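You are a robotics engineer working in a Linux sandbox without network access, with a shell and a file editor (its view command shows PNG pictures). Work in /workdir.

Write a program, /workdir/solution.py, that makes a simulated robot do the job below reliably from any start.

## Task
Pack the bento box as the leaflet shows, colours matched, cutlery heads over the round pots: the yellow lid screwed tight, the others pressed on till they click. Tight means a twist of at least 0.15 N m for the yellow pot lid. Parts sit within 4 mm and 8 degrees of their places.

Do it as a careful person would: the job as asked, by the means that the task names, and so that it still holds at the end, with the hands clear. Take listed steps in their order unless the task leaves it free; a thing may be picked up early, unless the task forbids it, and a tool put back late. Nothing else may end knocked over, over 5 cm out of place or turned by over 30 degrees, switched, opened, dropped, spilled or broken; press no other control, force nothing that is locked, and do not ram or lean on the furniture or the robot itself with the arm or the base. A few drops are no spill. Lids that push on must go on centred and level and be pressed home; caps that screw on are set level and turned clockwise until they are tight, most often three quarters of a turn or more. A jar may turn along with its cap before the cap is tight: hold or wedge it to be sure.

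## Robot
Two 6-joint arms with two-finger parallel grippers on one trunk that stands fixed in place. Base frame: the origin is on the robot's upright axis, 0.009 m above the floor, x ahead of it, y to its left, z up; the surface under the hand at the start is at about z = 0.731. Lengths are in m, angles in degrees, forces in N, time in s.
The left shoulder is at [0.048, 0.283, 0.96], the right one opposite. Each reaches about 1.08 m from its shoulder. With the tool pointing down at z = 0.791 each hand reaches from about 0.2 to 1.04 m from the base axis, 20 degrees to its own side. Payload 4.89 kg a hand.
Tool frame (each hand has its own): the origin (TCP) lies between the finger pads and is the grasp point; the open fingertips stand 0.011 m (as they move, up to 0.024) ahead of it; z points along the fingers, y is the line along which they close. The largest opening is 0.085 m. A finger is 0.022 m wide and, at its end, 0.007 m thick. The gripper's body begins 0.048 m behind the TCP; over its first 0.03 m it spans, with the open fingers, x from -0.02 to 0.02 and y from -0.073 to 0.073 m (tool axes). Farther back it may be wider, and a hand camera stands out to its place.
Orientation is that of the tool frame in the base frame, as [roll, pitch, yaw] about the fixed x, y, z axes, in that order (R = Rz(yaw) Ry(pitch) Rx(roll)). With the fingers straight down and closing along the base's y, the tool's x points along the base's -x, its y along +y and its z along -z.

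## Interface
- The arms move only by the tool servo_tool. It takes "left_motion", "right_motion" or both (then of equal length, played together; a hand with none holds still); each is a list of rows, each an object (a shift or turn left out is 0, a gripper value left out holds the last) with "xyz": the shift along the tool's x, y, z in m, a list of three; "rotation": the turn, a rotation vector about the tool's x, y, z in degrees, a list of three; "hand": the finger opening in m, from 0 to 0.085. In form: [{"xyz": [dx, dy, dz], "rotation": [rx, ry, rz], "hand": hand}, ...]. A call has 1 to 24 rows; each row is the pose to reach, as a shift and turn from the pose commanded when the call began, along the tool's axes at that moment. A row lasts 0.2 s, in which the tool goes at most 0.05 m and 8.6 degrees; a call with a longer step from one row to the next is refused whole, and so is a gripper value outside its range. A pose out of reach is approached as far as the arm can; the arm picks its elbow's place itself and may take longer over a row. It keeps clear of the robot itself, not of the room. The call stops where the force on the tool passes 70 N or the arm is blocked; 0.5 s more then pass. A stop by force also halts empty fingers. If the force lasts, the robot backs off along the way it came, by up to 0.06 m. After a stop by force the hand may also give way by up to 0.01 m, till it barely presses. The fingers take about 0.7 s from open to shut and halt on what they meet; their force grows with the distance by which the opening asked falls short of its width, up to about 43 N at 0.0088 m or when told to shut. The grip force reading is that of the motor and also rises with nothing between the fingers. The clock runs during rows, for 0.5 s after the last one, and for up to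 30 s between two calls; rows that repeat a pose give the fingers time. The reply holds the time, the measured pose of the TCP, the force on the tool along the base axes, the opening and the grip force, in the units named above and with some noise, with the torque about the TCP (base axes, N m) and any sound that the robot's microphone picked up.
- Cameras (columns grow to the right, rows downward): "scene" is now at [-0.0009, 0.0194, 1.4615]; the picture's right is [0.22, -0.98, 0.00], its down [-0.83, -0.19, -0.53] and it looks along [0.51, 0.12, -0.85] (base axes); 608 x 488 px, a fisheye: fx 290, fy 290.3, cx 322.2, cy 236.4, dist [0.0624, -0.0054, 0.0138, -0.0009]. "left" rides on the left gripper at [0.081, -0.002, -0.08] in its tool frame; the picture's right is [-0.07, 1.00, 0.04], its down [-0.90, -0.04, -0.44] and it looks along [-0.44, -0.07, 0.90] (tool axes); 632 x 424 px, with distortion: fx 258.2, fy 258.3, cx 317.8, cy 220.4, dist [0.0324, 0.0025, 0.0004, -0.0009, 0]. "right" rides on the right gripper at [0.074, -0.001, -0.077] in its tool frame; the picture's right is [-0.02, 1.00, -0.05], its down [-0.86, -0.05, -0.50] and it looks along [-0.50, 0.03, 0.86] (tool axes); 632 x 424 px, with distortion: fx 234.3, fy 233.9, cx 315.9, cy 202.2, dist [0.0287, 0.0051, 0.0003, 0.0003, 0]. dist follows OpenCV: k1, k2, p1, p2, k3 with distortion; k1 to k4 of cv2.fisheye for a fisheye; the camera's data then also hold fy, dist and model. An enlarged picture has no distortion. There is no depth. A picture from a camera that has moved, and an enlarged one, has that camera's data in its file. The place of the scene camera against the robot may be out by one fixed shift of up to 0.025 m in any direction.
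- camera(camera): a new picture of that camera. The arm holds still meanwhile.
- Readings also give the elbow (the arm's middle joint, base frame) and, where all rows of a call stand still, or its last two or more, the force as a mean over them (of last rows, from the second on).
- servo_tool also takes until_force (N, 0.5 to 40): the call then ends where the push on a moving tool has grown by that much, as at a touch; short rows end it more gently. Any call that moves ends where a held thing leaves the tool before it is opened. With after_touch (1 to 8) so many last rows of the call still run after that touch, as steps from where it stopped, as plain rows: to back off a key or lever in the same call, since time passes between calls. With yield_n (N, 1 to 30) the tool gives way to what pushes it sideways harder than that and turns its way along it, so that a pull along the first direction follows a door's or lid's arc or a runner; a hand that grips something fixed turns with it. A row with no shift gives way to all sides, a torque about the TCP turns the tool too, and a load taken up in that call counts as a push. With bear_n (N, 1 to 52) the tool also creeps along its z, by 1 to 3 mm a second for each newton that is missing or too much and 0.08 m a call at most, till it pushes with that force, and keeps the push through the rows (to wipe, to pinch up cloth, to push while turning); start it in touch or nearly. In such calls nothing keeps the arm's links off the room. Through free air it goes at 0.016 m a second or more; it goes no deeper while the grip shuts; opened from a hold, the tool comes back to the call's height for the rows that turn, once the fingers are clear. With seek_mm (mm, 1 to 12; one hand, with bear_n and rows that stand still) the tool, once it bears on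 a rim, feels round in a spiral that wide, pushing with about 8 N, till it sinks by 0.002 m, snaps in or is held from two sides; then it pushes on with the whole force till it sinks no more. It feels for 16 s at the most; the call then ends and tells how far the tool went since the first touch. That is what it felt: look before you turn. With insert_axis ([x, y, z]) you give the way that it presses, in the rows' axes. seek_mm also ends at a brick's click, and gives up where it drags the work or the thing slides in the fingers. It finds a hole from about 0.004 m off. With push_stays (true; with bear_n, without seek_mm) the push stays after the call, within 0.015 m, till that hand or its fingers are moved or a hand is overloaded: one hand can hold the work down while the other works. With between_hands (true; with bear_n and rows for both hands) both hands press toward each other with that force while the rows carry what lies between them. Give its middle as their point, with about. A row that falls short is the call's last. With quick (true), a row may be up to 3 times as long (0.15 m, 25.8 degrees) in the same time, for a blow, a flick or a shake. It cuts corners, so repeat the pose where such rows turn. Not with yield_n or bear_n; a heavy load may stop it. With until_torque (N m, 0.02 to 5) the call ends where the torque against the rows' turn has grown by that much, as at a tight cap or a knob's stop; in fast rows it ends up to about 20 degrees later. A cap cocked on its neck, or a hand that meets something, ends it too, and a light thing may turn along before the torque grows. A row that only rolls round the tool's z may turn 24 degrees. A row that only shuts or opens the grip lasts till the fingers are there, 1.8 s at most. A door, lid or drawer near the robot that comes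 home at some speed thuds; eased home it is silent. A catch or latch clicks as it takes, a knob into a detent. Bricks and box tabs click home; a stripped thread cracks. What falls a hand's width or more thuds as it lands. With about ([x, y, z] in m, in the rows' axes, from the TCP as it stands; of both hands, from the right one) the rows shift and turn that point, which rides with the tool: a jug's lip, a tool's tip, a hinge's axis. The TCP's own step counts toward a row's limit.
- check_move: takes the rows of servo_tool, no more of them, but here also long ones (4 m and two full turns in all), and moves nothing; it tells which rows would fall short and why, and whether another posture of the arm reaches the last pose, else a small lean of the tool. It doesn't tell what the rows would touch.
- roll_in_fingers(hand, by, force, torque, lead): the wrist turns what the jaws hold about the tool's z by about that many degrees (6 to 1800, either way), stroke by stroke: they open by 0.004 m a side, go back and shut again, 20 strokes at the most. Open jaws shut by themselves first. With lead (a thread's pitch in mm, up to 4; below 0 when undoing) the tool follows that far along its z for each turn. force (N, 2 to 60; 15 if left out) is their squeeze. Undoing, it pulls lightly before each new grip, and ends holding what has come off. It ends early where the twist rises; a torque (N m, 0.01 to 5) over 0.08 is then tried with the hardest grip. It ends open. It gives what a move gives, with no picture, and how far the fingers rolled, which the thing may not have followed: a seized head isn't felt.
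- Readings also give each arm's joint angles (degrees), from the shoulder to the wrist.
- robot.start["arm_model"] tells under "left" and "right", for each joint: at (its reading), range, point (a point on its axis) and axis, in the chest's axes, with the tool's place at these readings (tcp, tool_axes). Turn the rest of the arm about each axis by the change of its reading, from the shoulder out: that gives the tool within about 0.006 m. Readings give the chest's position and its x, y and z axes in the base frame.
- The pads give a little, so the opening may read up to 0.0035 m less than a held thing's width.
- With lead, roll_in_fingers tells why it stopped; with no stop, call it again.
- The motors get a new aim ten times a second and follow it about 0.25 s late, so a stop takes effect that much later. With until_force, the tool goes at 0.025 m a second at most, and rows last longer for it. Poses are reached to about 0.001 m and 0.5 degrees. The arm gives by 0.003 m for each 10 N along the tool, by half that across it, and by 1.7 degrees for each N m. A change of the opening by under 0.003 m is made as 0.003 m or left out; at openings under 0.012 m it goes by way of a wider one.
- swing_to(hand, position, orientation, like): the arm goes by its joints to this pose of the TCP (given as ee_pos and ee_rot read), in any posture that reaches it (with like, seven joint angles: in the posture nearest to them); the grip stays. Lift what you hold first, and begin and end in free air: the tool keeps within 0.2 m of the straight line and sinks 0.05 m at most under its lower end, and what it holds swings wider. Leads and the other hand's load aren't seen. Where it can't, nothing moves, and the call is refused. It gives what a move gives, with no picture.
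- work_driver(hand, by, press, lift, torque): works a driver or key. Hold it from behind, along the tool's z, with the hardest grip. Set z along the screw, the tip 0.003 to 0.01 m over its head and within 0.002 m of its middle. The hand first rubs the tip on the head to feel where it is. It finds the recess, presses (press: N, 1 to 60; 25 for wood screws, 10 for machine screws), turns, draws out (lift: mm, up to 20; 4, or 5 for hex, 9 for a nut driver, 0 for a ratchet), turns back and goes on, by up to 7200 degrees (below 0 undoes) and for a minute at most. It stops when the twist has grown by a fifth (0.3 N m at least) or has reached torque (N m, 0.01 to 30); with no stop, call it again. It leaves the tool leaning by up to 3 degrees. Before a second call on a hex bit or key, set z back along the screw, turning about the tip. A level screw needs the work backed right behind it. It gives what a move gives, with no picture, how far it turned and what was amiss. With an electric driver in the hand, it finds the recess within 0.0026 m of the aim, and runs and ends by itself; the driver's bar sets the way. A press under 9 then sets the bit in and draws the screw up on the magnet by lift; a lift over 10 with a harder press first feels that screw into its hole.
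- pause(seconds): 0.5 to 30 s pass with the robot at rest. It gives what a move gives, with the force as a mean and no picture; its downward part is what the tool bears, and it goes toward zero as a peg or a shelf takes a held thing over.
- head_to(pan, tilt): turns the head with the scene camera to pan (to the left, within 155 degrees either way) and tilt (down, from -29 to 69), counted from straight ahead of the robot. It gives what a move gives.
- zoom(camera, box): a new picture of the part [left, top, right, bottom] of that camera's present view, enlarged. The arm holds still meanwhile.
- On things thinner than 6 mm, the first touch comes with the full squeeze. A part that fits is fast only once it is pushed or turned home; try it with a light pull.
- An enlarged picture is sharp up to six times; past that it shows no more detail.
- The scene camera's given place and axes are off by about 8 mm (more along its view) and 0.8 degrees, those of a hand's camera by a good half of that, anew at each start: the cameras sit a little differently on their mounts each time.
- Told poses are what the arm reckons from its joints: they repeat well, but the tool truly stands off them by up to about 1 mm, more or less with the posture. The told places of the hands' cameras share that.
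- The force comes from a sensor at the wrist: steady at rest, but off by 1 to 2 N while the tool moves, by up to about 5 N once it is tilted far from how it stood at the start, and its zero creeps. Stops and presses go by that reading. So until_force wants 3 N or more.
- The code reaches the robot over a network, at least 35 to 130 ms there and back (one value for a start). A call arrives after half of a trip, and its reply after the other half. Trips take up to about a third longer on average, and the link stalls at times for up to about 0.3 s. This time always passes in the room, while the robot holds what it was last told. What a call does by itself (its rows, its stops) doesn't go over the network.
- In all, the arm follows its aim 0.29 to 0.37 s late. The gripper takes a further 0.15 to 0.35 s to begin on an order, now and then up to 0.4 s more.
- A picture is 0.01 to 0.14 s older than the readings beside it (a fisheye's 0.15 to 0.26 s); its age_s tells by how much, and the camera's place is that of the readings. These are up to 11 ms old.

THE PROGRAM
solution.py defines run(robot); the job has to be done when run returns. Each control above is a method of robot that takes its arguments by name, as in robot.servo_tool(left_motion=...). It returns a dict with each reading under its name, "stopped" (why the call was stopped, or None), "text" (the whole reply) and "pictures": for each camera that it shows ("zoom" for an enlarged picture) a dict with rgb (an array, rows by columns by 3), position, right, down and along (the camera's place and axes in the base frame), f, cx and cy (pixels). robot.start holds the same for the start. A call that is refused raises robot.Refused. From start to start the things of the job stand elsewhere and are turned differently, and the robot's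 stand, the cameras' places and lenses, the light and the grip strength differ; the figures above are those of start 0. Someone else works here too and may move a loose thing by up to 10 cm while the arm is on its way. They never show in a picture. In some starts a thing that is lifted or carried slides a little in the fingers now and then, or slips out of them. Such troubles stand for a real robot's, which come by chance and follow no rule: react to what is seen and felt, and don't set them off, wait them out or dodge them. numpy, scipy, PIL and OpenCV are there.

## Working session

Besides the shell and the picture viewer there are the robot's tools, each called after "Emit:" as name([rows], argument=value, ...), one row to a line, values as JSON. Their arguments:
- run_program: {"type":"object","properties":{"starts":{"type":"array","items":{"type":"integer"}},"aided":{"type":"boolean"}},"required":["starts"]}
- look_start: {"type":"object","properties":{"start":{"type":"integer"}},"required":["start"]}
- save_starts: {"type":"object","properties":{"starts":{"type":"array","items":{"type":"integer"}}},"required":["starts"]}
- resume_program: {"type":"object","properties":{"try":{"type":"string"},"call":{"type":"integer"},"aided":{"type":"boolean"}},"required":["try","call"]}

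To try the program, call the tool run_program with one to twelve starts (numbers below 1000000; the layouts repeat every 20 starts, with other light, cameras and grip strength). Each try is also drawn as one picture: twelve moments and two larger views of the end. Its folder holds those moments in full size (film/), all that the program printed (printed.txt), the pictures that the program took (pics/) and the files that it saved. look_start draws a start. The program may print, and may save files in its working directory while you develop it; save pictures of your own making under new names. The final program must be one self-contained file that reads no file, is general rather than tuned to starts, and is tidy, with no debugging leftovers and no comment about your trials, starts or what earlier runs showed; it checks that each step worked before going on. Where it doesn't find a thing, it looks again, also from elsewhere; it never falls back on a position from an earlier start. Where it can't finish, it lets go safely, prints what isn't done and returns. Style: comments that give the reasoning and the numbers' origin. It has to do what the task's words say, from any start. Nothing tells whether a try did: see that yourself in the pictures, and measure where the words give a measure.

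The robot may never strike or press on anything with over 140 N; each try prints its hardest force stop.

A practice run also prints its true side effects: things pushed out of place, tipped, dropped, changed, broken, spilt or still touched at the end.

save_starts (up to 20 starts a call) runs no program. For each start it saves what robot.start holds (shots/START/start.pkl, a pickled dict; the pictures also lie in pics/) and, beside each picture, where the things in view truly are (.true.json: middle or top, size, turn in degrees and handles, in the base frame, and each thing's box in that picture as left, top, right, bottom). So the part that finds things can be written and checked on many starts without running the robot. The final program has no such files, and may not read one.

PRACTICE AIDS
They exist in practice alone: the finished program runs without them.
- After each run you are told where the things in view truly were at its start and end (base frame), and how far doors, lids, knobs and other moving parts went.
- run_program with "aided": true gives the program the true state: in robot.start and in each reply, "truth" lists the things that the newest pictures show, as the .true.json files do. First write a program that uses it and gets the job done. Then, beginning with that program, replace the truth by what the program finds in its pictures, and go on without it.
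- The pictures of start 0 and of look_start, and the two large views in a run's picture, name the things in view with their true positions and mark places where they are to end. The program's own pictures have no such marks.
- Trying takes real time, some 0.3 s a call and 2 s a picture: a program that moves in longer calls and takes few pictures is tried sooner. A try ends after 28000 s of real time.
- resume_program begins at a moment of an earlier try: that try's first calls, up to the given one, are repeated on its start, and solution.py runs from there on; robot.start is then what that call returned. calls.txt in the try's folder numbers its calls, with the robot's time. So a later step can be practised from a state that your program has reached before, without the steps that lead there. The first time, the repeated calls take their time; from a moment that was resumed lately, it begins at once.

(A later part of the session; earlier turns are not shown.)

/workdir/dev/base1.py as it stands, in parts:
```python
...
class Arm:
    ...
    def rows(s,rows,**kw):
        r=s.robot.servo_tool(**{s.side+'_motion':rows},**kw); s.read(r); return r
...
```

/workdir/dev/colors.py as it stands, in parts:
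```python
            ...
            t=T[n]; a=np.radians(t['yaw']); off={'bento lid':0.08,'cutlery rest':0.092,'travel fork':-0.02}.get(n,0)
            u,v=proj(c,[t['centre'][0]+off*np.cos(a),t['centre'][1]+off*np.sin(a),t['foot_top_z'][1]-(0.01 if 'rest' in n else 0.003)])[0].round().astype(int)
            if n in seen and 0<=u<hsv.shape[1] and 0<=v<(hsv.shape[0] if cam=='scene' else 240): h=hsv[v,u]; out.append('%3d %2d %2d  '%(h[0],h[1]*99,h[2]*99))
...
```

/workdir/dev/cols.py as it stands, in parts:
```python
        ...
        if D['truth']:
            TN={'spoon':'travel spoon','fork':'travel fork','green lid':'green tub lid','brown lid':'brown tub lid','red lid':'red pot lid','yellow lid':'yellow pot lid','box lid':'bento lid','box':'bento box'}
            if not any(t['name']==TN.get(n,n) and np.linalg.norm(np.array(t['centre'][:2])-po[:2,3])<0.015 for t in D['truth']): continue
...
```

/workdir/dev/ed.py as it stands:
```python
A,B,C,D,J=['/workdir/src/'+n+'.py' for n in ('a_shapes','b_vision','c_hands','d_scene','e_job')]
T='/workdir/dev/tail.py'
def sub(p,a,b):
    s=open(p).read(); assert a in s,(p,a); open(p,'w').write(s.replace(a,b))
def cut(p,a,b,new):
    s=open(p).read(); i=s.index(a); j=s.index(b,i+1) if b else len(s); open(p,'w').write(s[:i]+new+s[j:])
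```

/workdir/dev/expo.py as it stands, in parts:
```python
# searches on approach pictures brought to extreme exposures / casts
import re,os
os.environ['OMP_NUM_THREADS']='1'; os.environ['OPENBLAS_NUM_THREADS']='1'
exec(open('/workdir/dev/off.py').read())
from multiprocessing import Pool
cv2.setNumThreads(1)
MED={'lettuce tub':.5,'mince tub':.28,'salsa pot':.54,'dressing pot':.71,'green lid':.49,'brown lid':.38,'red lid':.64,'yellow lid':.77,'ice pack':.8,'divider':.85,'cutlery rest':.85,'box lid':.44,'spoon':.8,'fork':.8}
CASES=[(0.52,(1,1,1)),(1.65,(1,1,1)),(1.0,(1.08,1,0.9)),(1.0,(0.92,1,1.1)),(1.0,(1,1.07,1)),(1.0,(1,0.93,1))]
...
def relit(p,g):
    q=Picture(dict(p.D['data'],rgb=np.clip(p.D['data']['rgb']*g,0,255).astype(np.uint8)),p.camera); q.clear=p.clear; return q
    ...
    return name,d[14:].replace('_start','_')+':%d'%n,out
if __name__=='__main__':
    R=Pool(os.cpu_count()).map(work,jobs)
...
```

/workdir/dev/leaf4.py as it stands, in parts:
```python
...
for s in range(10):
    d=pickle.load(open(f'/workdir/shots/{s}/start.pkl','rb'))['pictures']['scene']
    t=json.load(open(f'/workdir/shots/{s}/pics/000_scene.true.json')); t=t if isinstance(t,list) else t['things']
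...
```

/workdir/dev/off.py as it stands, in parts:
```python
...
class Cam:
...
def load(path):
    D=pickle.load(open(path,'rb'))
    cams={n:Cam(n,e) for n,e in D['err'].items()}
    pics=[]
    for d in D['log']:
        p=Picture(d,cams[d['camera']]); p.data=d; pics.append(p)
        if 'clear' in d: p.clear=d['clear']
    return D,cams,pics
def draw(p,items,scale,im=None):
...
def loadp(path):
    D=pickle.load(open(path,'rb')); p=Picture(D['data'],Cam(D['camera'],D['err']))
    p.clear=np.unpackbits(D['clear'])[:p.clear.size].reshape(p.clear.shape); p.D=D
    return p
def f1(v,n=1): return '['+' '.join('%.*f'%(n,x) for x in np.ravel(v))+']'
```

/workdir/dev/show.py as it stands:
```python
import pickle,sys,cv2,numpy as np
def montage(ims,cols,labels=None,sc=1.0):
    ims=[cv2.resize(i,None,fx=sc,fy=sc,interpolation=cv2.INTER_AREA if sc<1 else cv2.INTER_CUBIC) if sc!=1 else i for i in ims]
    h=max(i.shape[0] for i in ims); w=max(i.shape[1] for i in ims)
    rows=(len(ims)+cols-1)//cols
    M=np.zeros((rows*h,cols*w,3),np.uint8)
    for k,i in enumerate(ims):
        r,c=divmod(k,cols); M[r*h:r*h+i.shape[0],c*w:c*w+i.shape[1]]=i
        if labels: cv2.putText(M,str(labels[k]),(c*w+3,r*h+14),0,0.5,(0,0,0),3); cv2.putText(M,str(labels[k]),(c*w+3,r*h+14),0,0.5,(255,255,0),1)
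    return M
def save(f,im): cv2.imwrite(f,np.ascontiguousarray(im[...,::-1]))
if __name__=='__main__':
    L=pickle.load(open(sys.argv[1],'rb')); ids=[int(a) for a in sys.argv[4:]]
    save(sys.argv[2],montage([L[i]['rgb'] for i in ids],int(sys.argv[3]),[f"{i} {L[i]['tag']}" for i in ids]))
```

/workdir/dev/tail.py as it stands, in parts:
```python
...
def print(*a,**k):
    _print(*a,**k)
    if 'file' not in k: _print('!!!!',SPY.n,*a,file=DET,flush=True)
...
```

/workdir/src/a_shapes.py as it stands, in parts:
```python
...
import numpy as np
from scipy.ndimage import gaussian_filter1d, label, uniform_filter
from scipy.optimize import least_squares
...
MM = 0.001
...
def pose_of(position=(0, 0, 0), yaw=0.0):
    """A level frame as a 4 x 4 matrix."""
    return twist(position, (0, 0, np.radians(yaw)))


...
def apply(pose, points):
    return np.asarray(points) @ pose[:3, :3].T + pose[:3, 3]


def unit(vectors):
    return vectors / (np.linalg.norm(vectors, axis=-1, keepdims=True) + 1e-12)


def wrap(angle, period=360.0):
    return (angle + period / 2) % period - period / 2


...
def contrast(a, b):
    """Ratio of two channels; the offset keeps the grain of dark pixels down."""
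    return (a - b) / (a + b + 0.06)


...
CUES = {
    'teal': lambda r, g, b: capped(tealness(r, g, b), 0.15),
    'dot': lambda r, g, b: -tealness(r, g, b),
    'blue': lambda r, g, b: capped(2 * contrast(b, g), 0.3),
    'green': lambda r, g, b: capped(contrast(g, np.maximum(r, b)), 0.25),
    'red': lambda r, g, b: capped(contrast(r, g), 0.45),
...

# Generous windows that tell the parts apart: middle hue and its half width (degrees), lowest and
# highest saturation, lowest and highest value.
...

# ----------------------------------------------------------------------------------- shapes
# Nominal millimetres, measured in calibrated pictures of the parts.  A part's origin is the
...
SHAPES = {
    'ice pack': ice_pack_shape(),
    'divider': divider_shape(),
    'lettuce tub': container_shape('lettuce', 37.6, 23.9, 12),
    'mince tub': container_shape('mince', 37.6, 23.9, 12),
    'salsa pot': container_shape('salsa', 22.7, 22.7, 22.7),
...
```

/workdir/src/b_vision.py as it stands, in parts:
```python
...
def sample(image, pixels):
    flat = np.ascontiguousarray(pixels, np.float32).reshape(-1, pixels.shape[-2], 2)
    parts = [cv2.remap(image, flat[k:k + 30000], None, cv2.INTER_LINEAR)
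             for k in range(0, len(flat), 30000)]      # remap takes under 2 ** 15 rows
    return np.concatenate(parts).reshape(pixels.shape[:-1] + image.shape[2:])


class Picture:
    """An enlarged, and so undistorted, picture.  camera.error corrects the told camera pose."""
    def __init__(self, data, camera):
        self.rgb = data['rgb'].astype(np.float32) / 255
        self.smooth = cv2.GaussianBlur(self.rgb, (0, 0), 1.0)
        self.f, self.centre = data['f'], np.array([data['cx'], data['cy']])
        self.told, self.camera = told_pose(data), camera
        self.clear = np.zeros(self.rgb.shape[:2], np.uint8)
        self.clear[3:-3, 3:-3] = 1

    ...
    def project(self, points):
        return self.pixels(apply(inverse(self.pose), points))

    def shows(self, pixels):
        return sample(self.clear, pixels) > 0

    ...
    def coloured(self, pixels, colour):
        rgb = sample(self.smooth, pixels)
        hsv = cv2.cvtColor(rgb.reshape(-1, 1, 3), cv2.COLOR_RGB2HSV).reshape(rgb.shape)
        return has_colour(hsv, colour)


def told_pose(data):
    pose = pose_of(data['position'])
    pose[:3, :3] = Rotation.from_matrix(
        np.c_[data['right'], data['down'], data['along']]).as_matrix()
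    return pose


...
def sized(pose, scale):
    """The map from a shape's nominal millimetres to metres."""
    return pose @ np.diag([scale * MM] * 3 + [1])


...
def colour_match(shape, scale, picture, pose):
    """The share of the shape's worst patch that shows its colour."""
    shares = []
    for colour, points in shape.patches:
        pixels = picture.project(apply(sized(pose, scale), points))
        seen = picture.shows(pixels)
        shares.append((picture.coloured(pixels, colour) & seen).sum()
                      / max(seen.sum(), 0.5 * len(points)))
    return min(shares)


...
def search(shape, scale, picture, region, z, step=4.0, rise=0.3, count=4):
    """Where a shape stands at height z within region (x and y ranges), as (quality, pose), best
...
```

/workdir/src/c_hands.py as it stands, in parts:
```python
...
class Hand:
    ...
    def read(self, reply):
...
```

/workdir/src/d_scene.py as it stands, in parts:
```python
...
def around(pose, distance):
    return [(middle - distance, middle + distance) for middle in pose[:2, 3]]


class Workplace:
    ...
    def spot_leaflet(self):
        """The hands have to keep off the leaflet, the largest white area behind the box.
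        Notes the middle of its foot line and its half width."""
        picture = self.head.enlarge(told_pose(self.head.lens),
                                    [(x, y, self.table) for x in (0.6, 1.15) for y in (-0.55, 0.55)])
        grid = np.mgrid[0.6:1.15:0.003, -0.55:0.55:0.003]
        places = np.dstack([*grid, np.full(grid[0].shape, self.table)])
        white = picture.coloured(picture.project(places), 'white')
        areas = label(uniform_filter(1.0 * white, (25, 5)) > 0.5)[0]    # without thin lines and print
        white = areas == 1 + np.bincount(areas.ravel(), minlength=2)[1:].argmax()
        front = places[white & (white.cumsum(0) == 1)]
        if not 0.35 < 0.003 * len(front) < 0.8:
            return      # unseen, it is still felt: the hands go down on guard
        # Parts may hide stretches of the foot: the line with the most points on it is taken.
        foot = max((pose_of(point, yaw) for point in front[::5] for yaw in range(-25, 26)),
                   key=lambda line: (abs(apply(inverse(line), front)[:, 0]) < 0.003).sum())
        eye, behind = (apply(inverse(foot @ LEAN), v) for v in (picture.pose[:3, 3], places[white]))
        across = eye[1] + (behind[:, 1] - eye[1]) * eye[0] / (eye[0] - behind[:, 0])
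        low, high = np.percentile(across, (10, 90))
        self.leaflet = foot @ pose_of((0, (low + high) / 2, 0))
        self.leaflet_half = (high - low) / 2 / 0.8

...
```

View /workdir/tmp/a.png

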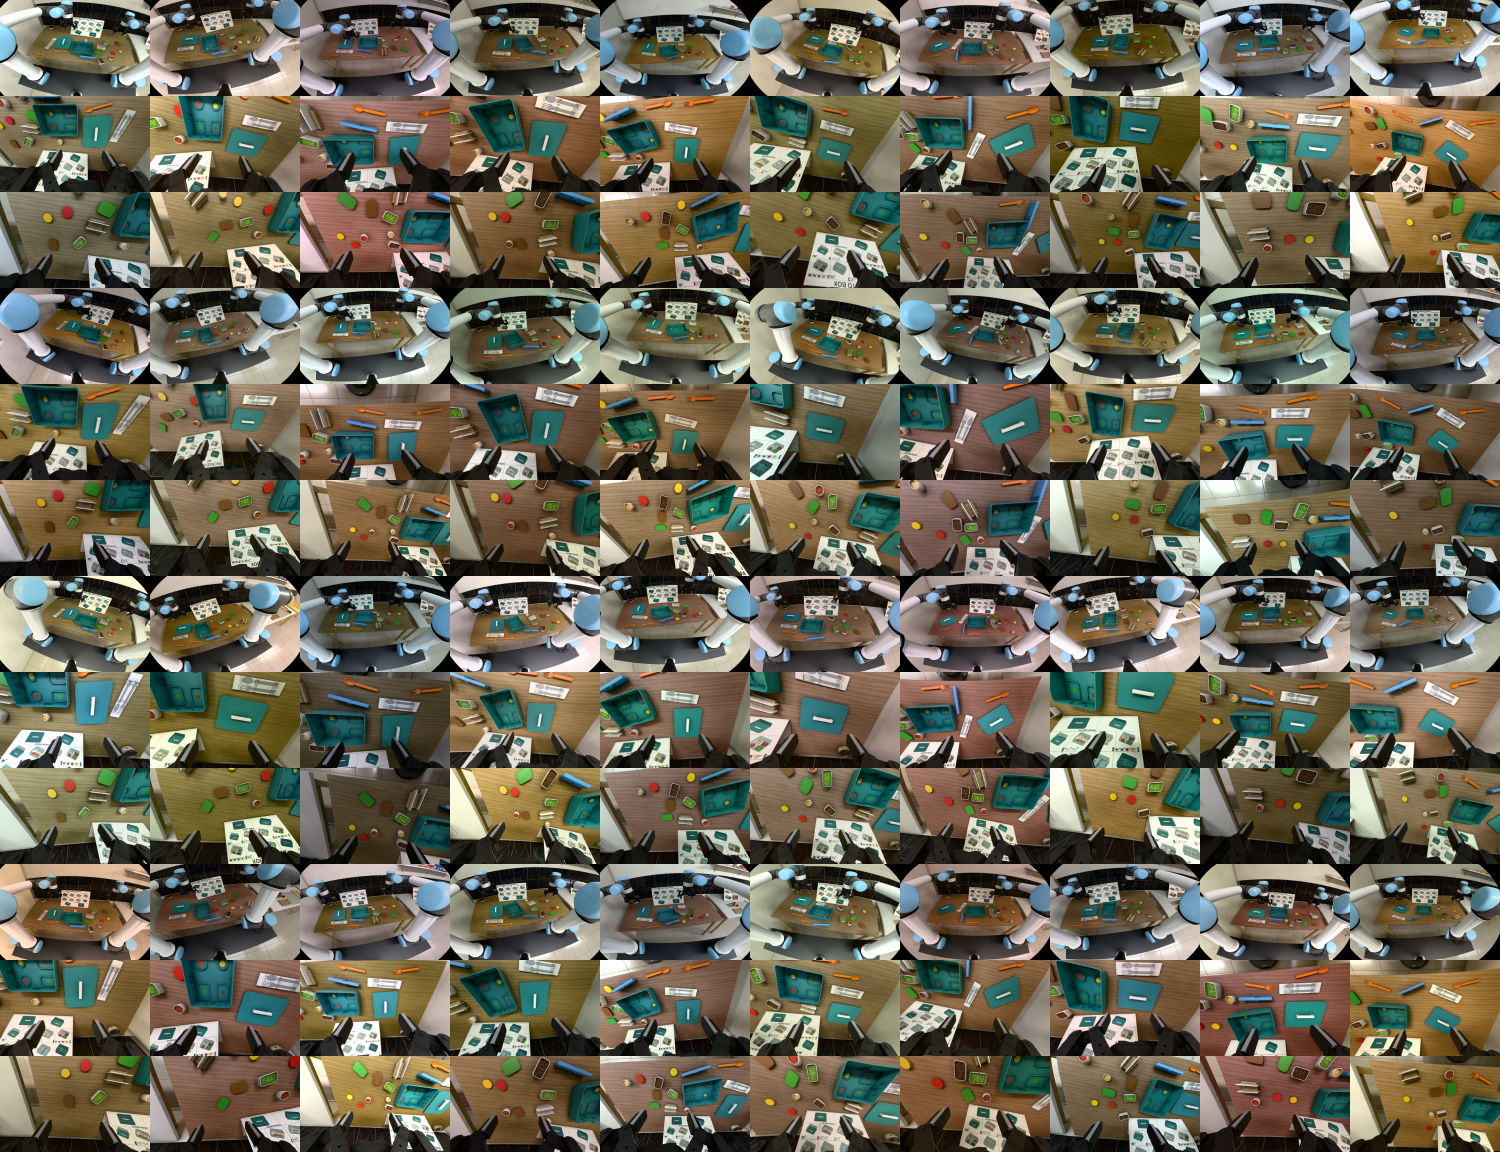

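```bash
cd /workdir && cat > dev/shots.py <<'E'
# part colours and search quality in the saved start pictures
import json,os
os.environ['OMP_NUM_THREADS']='1'; os.environ['OPENBLAS_NUM_THREADS']='1'
exec(open('/workdir/dev/off.py').read())
from multiprocessing import Pool
cv2.setNumThreads(1)
NT={'travel spoon':'spoon','travel fork':'fork','green tub lid':'green lid','brown tub lid':'brown lid','red pot lid':'red lid','yellow pot lid':'yellow lid','bento lid':'box lid'}
def view(lens,target,half,size=300):
    told=told_pose(lens); z=unit(np.array(target)-told[:3,3]); x=unit(np.cross(told[:3,1],z)); y=np.cross(z,x)
    f=size/2*np.linalg.norm(np.array(target)-told[:3,3])/half
    u,v=np.meshgrid(*[(np.arange(size)-size/2)/f]*2); rays=(u[...,None]*x+v[...,None]*y+z)@told[:3,:3]
    a=rays[...,:2]/rays[...,2:]; r=np.linalg.norm(a,axis=2,keepdims=True)+1e-9; k=lens['dist']
    if lens.get('model')=='fisheye':
        t=np.arctan(r); a=a/r*t*(1+k[0]*t**2+k[1]*t**4+k[2]*t**6+k[3]*t**8)
    else: a=a*(1+k[0]*r**2+k[1]*r**4)
    px=(a*(lens['f'],lens['fy'])+(lens['cx'],lens['cy'])).astype(np.float32)
    p=Picture(dict(rgb=cv2.remap(lens['rgb'],px,None,cv2.INTER_CUBIC),f=f,cx=size/2,cy=size/2,position=told[:3,3],right=x,down=y,along=z),Cam('x',np.eye(4)))
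    p.clear&=cv2.erode(cv2.remap(np.ones(lens['rgb'].shape[:2],np.uint8),px,None,cv2.INTER_NEAREST),np.ones((7,7)))
    return p
def work(n):
    S=pickle.load(open(f'/workdir/shots/{n}/start.pkl','rb'))['pictures']; out=[]
    T={c:json.load(open(f'/workdir/shots/{n}/pics/000_{c}.true.json')) for c in S}
    T={c:(t if isinstance(t,list) else t['things']) for c,t in T.items()}
    b=[t for c in T for t in T[c] if t['name']=='bento box'][0]; s=max(b['size'][:2])/0.2275; table=b['foot_top_z'][0]
    for c in S:
        for t in T[c]:
            name=NT.get(t['name'],t['name'])
            if name not in SHAPES or name=='divider': continue
            sh=SHAPES[name]; p=view(S[c],t['centre'],sh.half[0]*MM+0.04,int(3*(sh.half[0]+40)))
            if p.clear.mean()<0.8: continue
            pose=pose_of((*t['centre'][:2],table))
            r=search(sh,s,p,around(pose,0.022),table,rise=8.0)
            q,po=r[0] if r else (0,pose_of(pose[:3,3],t['yaw']+90*(t['size'][1]>t['size'][0])))
            rgb=np.median(sample(p.smooth,p.project(apply(sized(po,s),sh.patches[0][1]))),0)
            out.append((name,n,c,q,rgb,np.median(p.rgb[p.clear>0],0),cv2.resize(draw(p,[(sh,po)] if r else [],s),(110,110),interpolation=cv2.INTER_AREA)))
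    return out
def hsv(rgb): return cv2.cvtColor(np.array(rgb,np.float32)[None],cv2.COLOR_RGB2HSV)[0]
if __name__=='__main__':
    R=sum(Pool(2).map(work,sorted(map(int,os.listdir('/workdir/shots')))),[]); pickle.dump(R,open('/workdir/tmp/shots.pkl','wb')); rows=[]
    for name in SHAPES:
        r=sorted((x for x in R if x[0]==name),key=lambda x:x[3])
        if not r: continue
        c=SHAPES[name].patches[0][0]; a=hsv([x[4] for x in r if x[3]>0.4]); a[:,0]=wrap(a[:,0]-COLOURS[c][0])+COLOURS[c][0]; P=(0,2,50,98,100)
        print('%-13s %3d miss %2d h %s s %s v %s'%(name,len(r),len(r)-len(a),f1(np.percentile(a[:,0],P),0),f1(np.percentile(a[:,1],P),2),f1(np.percentile(a[:,2],P),2)))
        rows.append(np.hstack([cv2.putText(x[6].copy(),'%d%s %.2f'%(x[1],x[2][0],x[3]),(1,10),0,0.4,(255,255,0)) for x in r[:12]]))
    cv2.imwrite('/workdir/tmp/a.png',np.vstack(rows)[...,::-1])
E
python3 - <<'E'
exec(open('/workdir/dev/ed.py').read())
cut(A,"# Generous windows that tell","# ----------------------------------------------------------------------------------- shapes",'''# Windows that tell parts of like shape apart, wide enough for exposures from half to one and a
# half times the usual: range of hue (degrees), range of saturation, lowest value.
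COLOURS = {
    'teal': (152, 202, 0.22, 1, 0.05),
    'blue': (190, 234, 0.18, 1, 0.2),
    'green': (88, 142, 0.3, 1, 0.12),
    'red': (-16, 22, 0.45, 1, 0.18),
    'yellow': (35, 68, 0.45, 1, 0.3),
    'orange': (10, 48, 0.5, 1, 0.3),
    'brown': (10, 50, 0.38, 1, 0.1),
    'white': (0, 360, 0, 0.36, 0.28),
    'lettuce': (62, 125, 0.25, 1, 0.12),
    'mince': (-5, 52, 0.15, 1, 0.04),
    'salsa': (-18, 42, 0.35, 1, 0.15),
    'dressing': (20, 62, 0.25, 1, 0.25),
}


def has_colour(hsv, name):
    h_low, h_high, s_low, s_high, v_low = COLOURS[name]
    h, s, v = hsv[..., 0], hsv[..., 1], hsv[..., 2]
    return ((h - h_low) % 360 <= h_high - h_low) & (s >= s_low) & (s <= s_high) & (v >= v_low)


''')
sub(B,"""        self.smooth = cv2""","""        # A bright camera clips the ice pack's blue; it is restored from the other two channels.
        r, g, b = np.moveaxis(self.rgb, -1, 0)
        b[:] = np.where(b > 0.94, np.maximum(b, g + 0.7 * (g - r)), b)
        self.smooth = cv2""")
E
python3 dev/expo.py '02[68]'; time python3 dev/shots.py
```

```text
lettuce tub   12  0 0.99 0.1 |  0 0.87 0.1 |  0 0.99 0.1 |  0 1.00 0.1 |  0 0.99 0.1 |  0 0.93 0.1 028_47:235
mince tub     11  0 0.99 0.0 |  0 1.00 0.1 |  0 0.99 0.1 |  0 0.99 0.1 |  0 0.99 0.1 |  0 0.99 0.1 028_47:209
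salsa pot     13  0 0.76 0.1 |  0 0.76 0.1 |  0 0.76 0.1 |  0 0.70 0.1 |  0 0.76 0.1 |  0 0.76 0.1 026_22:180
dressing pot  11  0 0.92 0.1 |  0 0.94 0.1 |  0 0.92 0.1 |  0 0.92 0.1 |  0 0.92 0.1 |  0 0.92 0.1 026_49:190
green lid     11  0 0.98 0.1 |  0 0.98 0.1 |  0 0.98 0.1 |  0 0.98 0.1 |  0 0.98 0.1 |  0 0.98 0.1 026_23:427
brown lid     12  0 0.93 0.1 |  0 0.94 0.1 |  0 0.94 0.1 |  0 0.93 0.1 |  0 0.93 0.1 |  0 0.94 0.1 028_40:355
red lid       11  0 1.00 0.1 |  0 1.00 0.1 |  0 1.00 0.1 |  0 1.00 0.1 |  0 1.00 0.1 |  0 1.00 0.1 026_21:346
yellow lid    12  0 1.00 0.1 |  0 1.00 0.1 |  0 1.00 0.1 |  0 1.00 0.1 |  0 1.00 0.1 |  0 1.00 0.1 026_21:245
ice pack      11  0 0.79 0.0 |  0 0.77 0.1 |  0 0.81 0.1 |  0 0.78 0.1 |  0 0.78 0.0 |  0 0.79 0.1 028_48:56
divider       24  2 0.00 7.3 |  0 0.94 0.3 |  3 0.00 7.2 |  0 0.96 0.1 |  0 0.94 0.1 |  0 0.96 0.1 026_26:129
cutlery rest  11  0 0.90 0.1 |  0 0.57 0.7 |  0 0.89 0.1 |  0 0.91 0.1 |  0 0.91 0.1 |  0 0.92 0.1 026_49:449
box lid       10  0 0.92 0.1 |  0 0.90 0.1 |  0 0.91 0.1 |  0 0.93 0.1 |  0 0.91 0.1 |  0 0.91 0.1 026_26:508
spoon         12  0 0.79 2.5 |  0 0.52 3.4 |  0 0.93 2.6 |  0 0.81 2.5 |  0 0.92 2.5 |  0 0.93 2.6 026_25:460
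fork          10  0 0.92 0.2 |  3 0.44 0.3 |  0 0.84 0.2 |  0 0.93 0.6 |  0 0.85 0.3 |  0 0.87 0.2 026_25:489
ice pack       64 miss  0 h [198 199 207 213 213] s [0.49 0.50 0.59 0.67 0.67] v [0.56 0.60 0.80 0.99 1.08]
lettuce tub   109 miss 12 h [78 79 86 95 96] s [0.49 0.57 0.69 0.82 0.83] v [0.33 0.37 0.51 0.69 0.80]
mince tub      96 miss  5 h [19 21 27 33 34] s [0.61 0.63 0.81 0.94 0.95] v [0.18 0.19 0.27 0.37 0.48]
salsa pot      97 miss  8 h [7 9 16 23 27] s [0.73 0.73 0.89 0.97 0.99] v [0.23 0.36 0.51 0.75 0.90]
dressing pot  105 miss  4 h [30 32 40 49 50] s [0.50 0.53 0.65 0.78 0.82] v [0.48 0.54 0.73 0.97 1.00]
green lid      93 miss  4 h [97 102 110 118 120] s [0.60 0.61 0.73 0.87 0.93] v [0.36 0.39 0.52 0.71 0.85]
brown lid      90 miss  7 h [24 25 32 36 38] s [0.53 0.60 0.78 0.94 0.99] v [0.28 0.30 0.40 0.53 0.63]
red lid       102 miss  4 h [-8 -3 6 11 13] s [0.77 0.77 0.89 0.99 1.00] v [0.40 0.44 0.65 0.84 1.00]
yellow lid     96 miss  3 h [42 43 49 55 59] s [0.56 0.65 0.88 0.99 1.00] v [0.62 0.65 0.83 0.99 1.00]
cutlery rest   81 miss 10 h [-177 -146 44 157 174] s [0.00 0.00 0.07 0.23 0.27] v [0.62 0.62 0.81 1.00 1.00]
spoon          56 miss  0 h [23 23 29 35 36] s [0.75 0.79 0.91 0.95 1.00] v [0.56 0.58 0.75 0.97 0.99]
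fork           58 miss  2 h [22 24 28 33 34] s [0.79 0.80 0.89 0.97 0.98] v [0.55 0.57 0.79 0.97 1.00]
box lid       100 miss  3 h [163 167 179 190 192] s [0.47 0.52 0.68 0.88 0.91] v [0.29 0.32 0.44 0.62 0.67]
real	0m49.817s
user	1m24.796s
sys	0m2.893s
```

View /workdir/tmp/a.png

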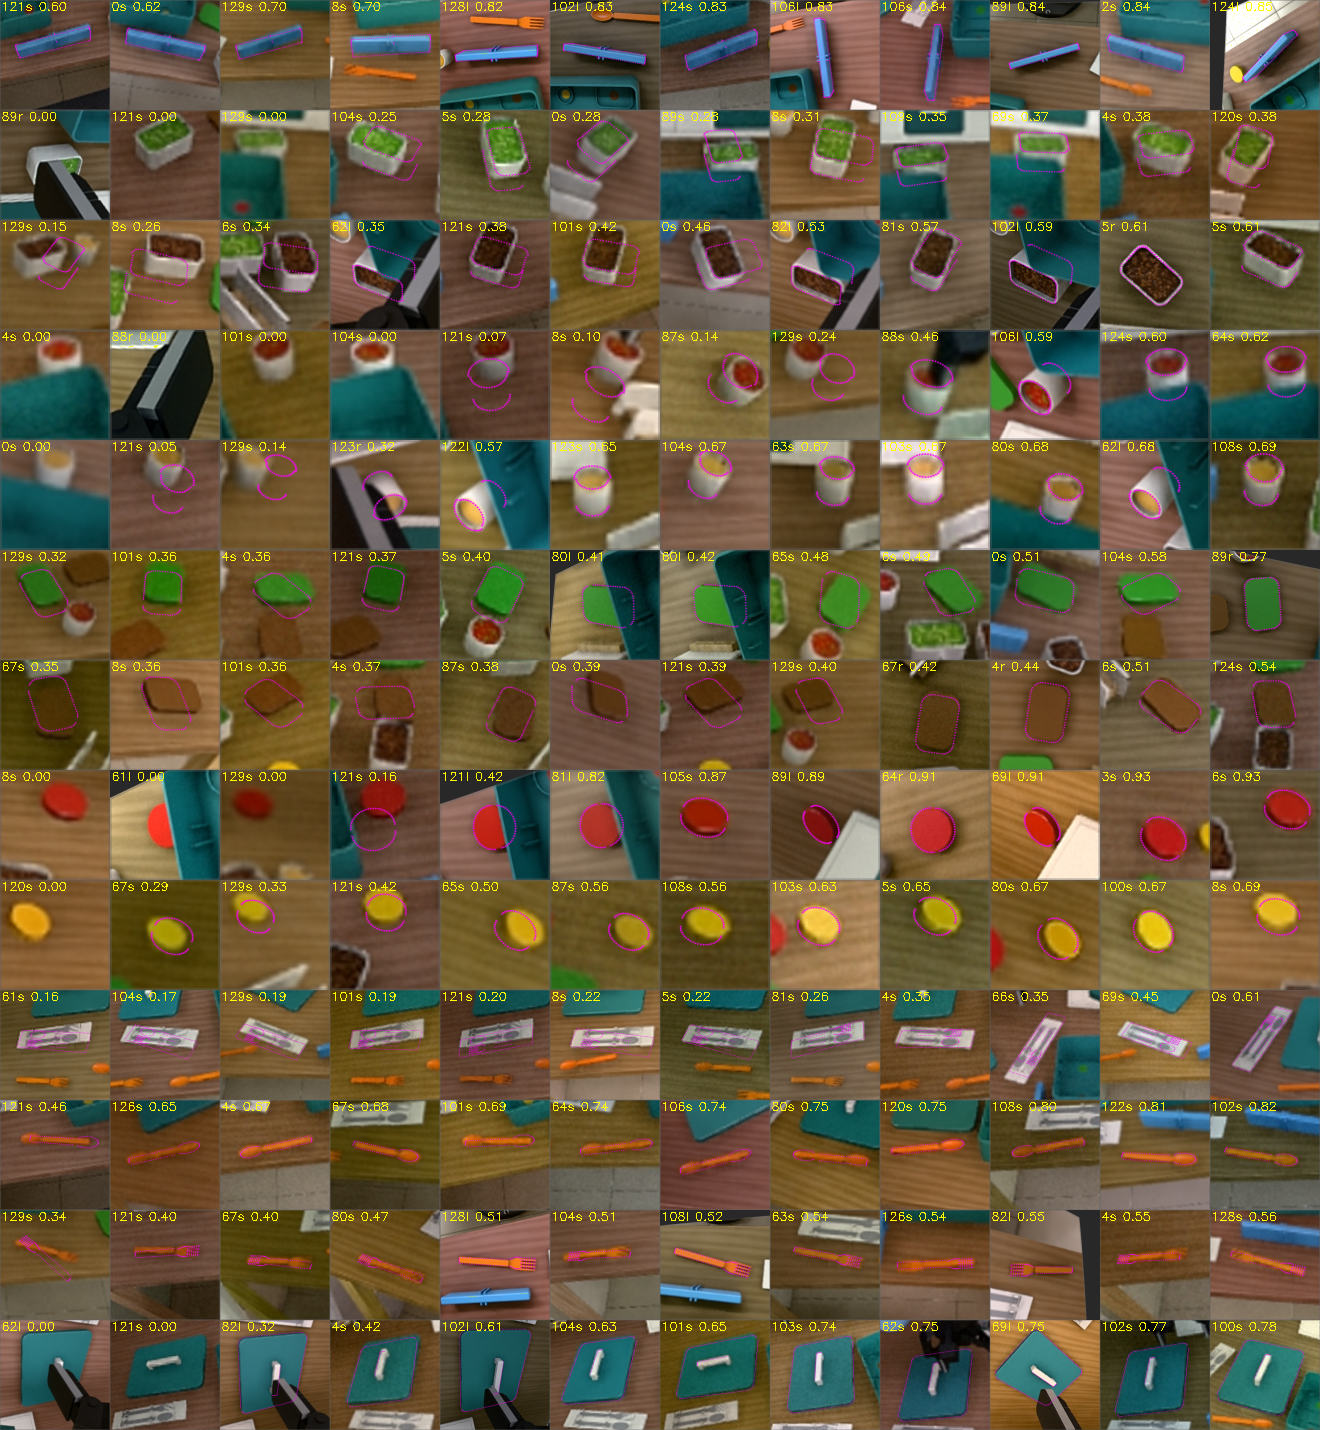

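```bash
cd /workdir && sed -i 's/r=search(sh,s,p,around(pose,0.022),table,rise=8.0)/r=search(sh,s,p,around(pose,0.045 if c=="scene" else 0.022),table,rise=8.0)/; s/sh.half\[0\]\*MM+0.04,int(3\*(sh.half\[0\]+40))/sh.half[0]*MM+0.055,int((2 if c=="scene" else 3)*(sh.half[0]+55))/' dev/shots.py && python3 dev/shots.py | cut -c1-30 | tr '\n' ';'; python3 - <<'E'
exec(open('/workdir/dev/off.py').read())
R=pickle.load(open('/workdir/tmp/shots.pkl','rb'))
for name,cue in(('brown lid','warm'),('yellow lid','yellow'),('fork','warm'),('red lid','red'),('cutlery rest','white')):
    r=[x for x in R if x[0]==name and x[3]>0.2]
    def ch(c): return np.array([contrast(c[0],c[1]),contrast(c[1],c[2]),np.log(c[0]+0.06),np.log(c[1]+0.06)])
    d=np.array([ch(x[4])-ch(x[5]) for x in r]); f=np.array([CUES[cue](*x[4])-CUES[cue](*x[5]) for x in r])
    print('\n',name,'mean',f1(d.mean(0),2),'sd',f1(d.std(0),2),'cue',f1(np.percentile(f,(0,5,25,50)),2))
    for k in list(dict.fromkeys(list(np.argsort(f)[:4])+list(np.argsort([x[3] for x in r])[:5]))): x=r[k]; print('  ',x[1],x[2],'q %.2f cue %.2f'%(x[3],f[k]),f1(d[k],2),f1(x[4],2),f1(x[5],2))
E
```

```text
ice pack       62 miss  0 h [1;lettuce tub   106 miss  2 h [7;mince tub      94 miss  1 h [1;salsa pot      95 miss  2 h [8;dressing pot  103 miss  1 h [3;green lid      87 miss  0 h [9;brown lid      90 miss  1 h [2;red lid       101 miss  1 h [-;yellow lid     94 miss  0 h [4;cutlery rest   80 miss  0 h [-;spoon          54 miss  0 h [2;fork           55 miss  0 h [2;box lid        99 miss  2 h [1;
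 brown lid mean [0.10 0.20 -0.11 -0.30] sd [0.04 0.10 0.08 0.10] cue [0.08 0.23 0.28 0.35]
   67 scene q 0.37 cue 0.08 [0.05 0.01 -0.05 -0.14] [0.27 0.19 0.01] [0.28 0.23 0.02]
   67 right q 0.43 cue 0.19 [0.09 0.04 -0.00 -0.16] [0.33 0.21 0.06] [0.33 0.26 0.09]
   103 right q 0.70 cue 0.21 [0.08 0.07 -0.16 -0.31] [0.52 0.35 0.14] [0.62 0.50 0.25]
   123 right q 0.80 cue 0.22 [0.10 0.04 -0.02 -0.21] [0.40 0.23 0.11] [0.41 0.29 0.16]
   4 right q 0.42 cue 0.24 [0.08 0.09 -0.03 -0.19] [0.42 0.26 0.11] [0.43 0.33 0.18]
   64 right q 0.53 cue 0.32 [0.14 0.08 -0.07 -0.34] [0.44 0.25 0.09] [0.47 0.37 0.17]
   83 right q 0.56 cue 0.30 [0.07 0.22 -0.10 -0.22] [0.35 0.21 0.07] [0.39 0.27 0.18]

 yellow lid mean [-0.03 0.48 0.51 0.55] sd [0.03 0.12 0.10 0.11] cue [0.19 0.35 0.52 0.58]
   103 right q 0.75 cue 0.19 [-0.04 0.15 0.23 0.30] [0.97 0.85 0.34] [0.76 0.61 0.34]
   8 left q 0.85 cue 0.23 [-0.06 0.16 0.31 0.43] [1.00 0.85 0.35] [0.71 0.53 0.32]
   122 right q 0.90 cue 0.30 [-0.09 0.23 0.37 0.54] [1.00 0.99 0.27] [0.67 0.55 0.27]
   103 scene q 0.90 cue 0.32 [-0.03 0.25 0.37 0.42] [0.96 0.79 0.28] [0.65 0.50 0.32]
   67 scene q 0.56 cue 0.35 [-0.04 0.22 0.65 0.71] [0.65 0.59 0.02] [0.31 0.26 0.04]
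   67 right q 0.71 cue 0.50 [-0.03 0.37 0.61 0.67] [0.73 0.64 0.06] [0.37 0.30 0.11]
   100 right q 0.71 cue 0.38 [0.02 0.29 0.42 0.39] [0.88 0.82 0.28] [0.56 0.53 0.36]
   60 right q 0.73 cue 0.66 [0.04 0.57 0.46 0.38] [0.76 0.66 0.10] [0.46 0.44 0.34]
   65 scene q 0.73 cue 0.49 [0.02 0.38 0.54 0.50] [0.82 0.65 0.07] [0.45 0.37 0.16]

 fork mean [0.19 0.37 0.55 0.17] sd [0.04 0.10 0.12 0.11] cue [0.39 0.48 0.54 0.62]
   67 scene q 0.46 cue 0.39 [0.19 0.13 0.68 0.30] [0.66 0.36 0.04] [0.31 0.25 0.05]
   80 scene q 0.60 cue 0.47 [0.17 0.26 0.49 0.14] [0.72 0.37 0.06] [0.42 0.31 0.13]
   63 scene q 0.63 cue 0.48 [0.13 0.31 0.58 0.32] [0.66 0.39 0.08] [0.35 0.27 0.15]
   64 scene q 0.62 cue 0.49 [0.21 0.17 0.42 0.00] [0.59 0.30 0.06] [0.37 0.30 0.11]
   128 left q 0.53 cue 0.68 [0.16 0.50 0.62 0.29] [0.97 0.50 0.12] [0.50 0.36 0.31]
   108 left q 0.54 cue 0.62 [0.25 0.20 0.68 0.19] [0.92 0.48 0.19] [0.44 0.38 0.25]
   127 scene q 0.59 cue 0.63 [0.17 0.42 0.60 0.25] [0.69 0.36 0.06] [0.35 0.27 0.16]

 red lid mean [0.50 0.02 0.32 -0.78] sd [0.06 0.19 0.10 0.14] cue [0.23 0.27 0.32 0.34]
   106 scene q 0.96 cue 0.23 [0.41 0.10 0.35 -0.60] [0.65 0.12 0.07] [0.44 0.26 0.22]
   128 right q 0.98 cue 0.24 [0.44 -0.17 0.39 -0.67] [0.72 0.11 0.14] [0.47 0.28 0.24]
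   62 right q 1.00 cue 0.24 [0.42 0.42 0.24 -0.75] [0.76 0.14 0.03] [0.58 0.36 0.30]
   128 scene q 1.00 cue 0.24 [0.43 0.03 0.39 -0.61] [0.66 0.11 0.07] [0.43 0.26 0.18]
   81 left q 0.80 cue 0.36 [0.42 0.02 0.29 -0.58] [0.68 0.19 0.15] [0.49 0.40 0.33]
   105 scene q 0.86 cue 0.32 [0.48 0.48 0.29 -0.75] [0.58 0.11 0.00] [0.42 0.31 0.23]
   102 scene q 0.87 cue 0.41 [0.61 0.14 0.49 -0.82] [0.45 0.06 0.01] [0.25 0.22 0.11]
   89 left q 0.89 cue 0.34 [0.54 -0.07 0.22 -0.96] [0.48 0.07 0.05] [0.38 0.28 0.18]
   121 scene q 0.89 cue 0.31 [0.50 0.12 0.35 -0.76] [0.53 0.08 0.04] [0.36 0.25 0.20]

 cutlery rest mean [-0.07 -0.16 0.54 0.68] sd [0.04 0.09 0.10 0.10] cue [0.26 0.43 0.57 0.64]
   2 left q 0.89 cue 0.26 [-0.07 -0.03 0.30 0.43] [0.86 0.94 0.87] [0.62 0.59 0.51]
   68 scene q 0.74 cue 0.35 [-0.04 -0.10 0.50 0.58] [0.71 0.74 0.77] [0.41 0.38 0.33]
   61 left q 0.90 cue 0.39 [0.01 -0.09 0.58 0.56] [0.91 0.85 0.80] [0.48 0.46 0.36]
   2 scene q 0.74 cue 0.40 [-0.08 -0.04 0.38 0.54] [0.78 0.79 0.74] [0.51 0.44 0.38]
   104 scene q 0.54 cue 0.65 [-0.12 -0.10 0.50 0.73] [0.75 0.75 0.72] [0.43 0.33 0.25]
   4 scene q 0.55 cue 0.87 [-0.12 -0.25 0.55 0.78] [0.75 0.72 0.68] [0.41 0.30 0.16]
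   6 scene q 0.64 cue 0.64 [-0.01 -0.16 0.78 0.80] [0.84 0.80 0.82] [0.35 0.33 0.24]
   105 scene q 0.67 cue 0.53 [-0.08 -0.09 0.50 0.64] [0.68 0.63 0.62] [0.39 0.31 0.25]
   8 scene q 0.68 cue 0.57 [-0.09 -0.12 0.44 0.60] [0.85 0.80 0.73] [0.53 0.41 0.29]
```

```bash
cd /workdir && python3 - <<'E'
exec(open('/workdir/dev/ed.py').read())
sub(B,"""        seen = picture.shows(pixels)
        maps.append(np.array([picture.coloured(pixels, colour) & seen, seen], np.uint8))
""","""        seen, coloured = picture.shows(pixels), picture.coloured(pixels, colour)
        if colour in ('white', 'orange'):       # the table may share these tints, but is darker
            light = sample(picture.smooth, pixels).max(2)
            coloured &= light > 1.2 * minimum_filter(light, 2 * int(shape.half[1] / step) + 5)
        maps.append(np.array([coloured & seen, seen], np.uint8))
""")
sub(A,"label, uniform_filter","label, minimum_filter, uniform_filter")
sub(D,"""        white = picture.coloured(picture.project(places), 'white')
        areas""","""        paleness = sample(picture.smooth, picture.project(places)).min(2)
        white = paleness > 0.7 * np.percentile(paleness, 92)
        areas""")
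E
python3 dev/expo.py '02[68]' divider fork spoon 'cutlery rest' 'box lid'; cat dev/leaf5.py; cat > dev/w4.py <<'E'
import sys; sys.argv=['', 'none']
exec(open('/workdir/dev/expo.py').read().split("if __name__")[0])
ims=[]
for f,g in (('026_start26/dbg/129',(1.08,1,0.9)),('026_start21/dbg/086',(1.08,1,.9)),('026_start25/dbg/489',(1.8,)*3),('026_start25/dbg/460',(1.8,)*3)):
    p=loadp('/workdir/runs/'+f+'.pkl'); n,s,po,su=max(p.D['fits'],key=lambda x:x[3]); q=relit(p,np.array(g)); sh=SHAPES[n]
    im=(np.clip(q.rgb,0,1)*255).astype(np.uint8).copy()
    for c,pts in sh.patches:
        px=q.project(apply(sized(po,s),pts))
        for (u,v),ok in zip(px,q.coloured(px,c)): cv2.circle(im,(int(u),int(v)),2,(0,255,0) if ok else (255,0,255),-1)
    ims.append(cv2.resize(im,(632,424)))
cv2.imwrite('/workdir/tmp/a.png',np.vstack([np.hstack(ims[:2]),np.hstack(ims[2:])])[...,::-1])
E
python3 dev/w4.py
```

```text
divider       24  2 0.00 7.3 |  0 0.94 0.3 |  3 0.00 7.2 |  0 0.96 0.1 |  0 0.94 0.1 |  0 0.96 0.1 026_26:129
cutlery rest  11  0 0.90 0.1 |  0 0.57 0.7 |  0 0.89 0.1 |  0 0.91 0.1 |  0 0.91 0.1 |  0 0.92 0.1 026_49:449
box lid       10  0 0.92 0.1 |  0 0.90 0.1 |  0 0.91 0.1 |  0 0.93 0.1 |  0 0.91 0.1 |  0 0.91 0.1 026_26:508
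spoon         12  0 0.79 2.5 |  0 0.52 3.4 |  0 0.93 2.6 |  0 0.81 2.5 |  0 0.92 2.5 |  0 0.93 2.6 026_25:460
fork          10  0 0.92 0.2 |  3 0.44 0.4 |  0 0.84 0.2 |  0 0.93 0.6 |  0 0.85 0.3 |  0 0.87 0.2 026_25:489
exec(open('/workdir/dev/off.py').read())
for r in sorted(glob.glob('/workdir/runs/02[25]*')):
    S=pickle.load(open(glob.glob(r+'/state/*.pkl')[0],'rb')); n=min(int(f.split('/')[-1][:-4]) for f in glob.glob(r+'/state/*.pkl'))
    p=loadp(f'{r}/dbg/{n:03d}.pkl'); w=Workplace.__new__(Workplace); w.table=S['d']['table']; w.leaflet=np.eye(4); w.leaflet_half=0
    class H: lens=p.D['data']; enlarge=staticmethod(lambda *a:p)
    w.head=H; w.spot_leaflet(); print(r[-2:],f1(w.leaflet[:2,3]*1000,0),round(yaw_of(w.leaflet)),round(w.leaflet_half,3),end='; ')
```

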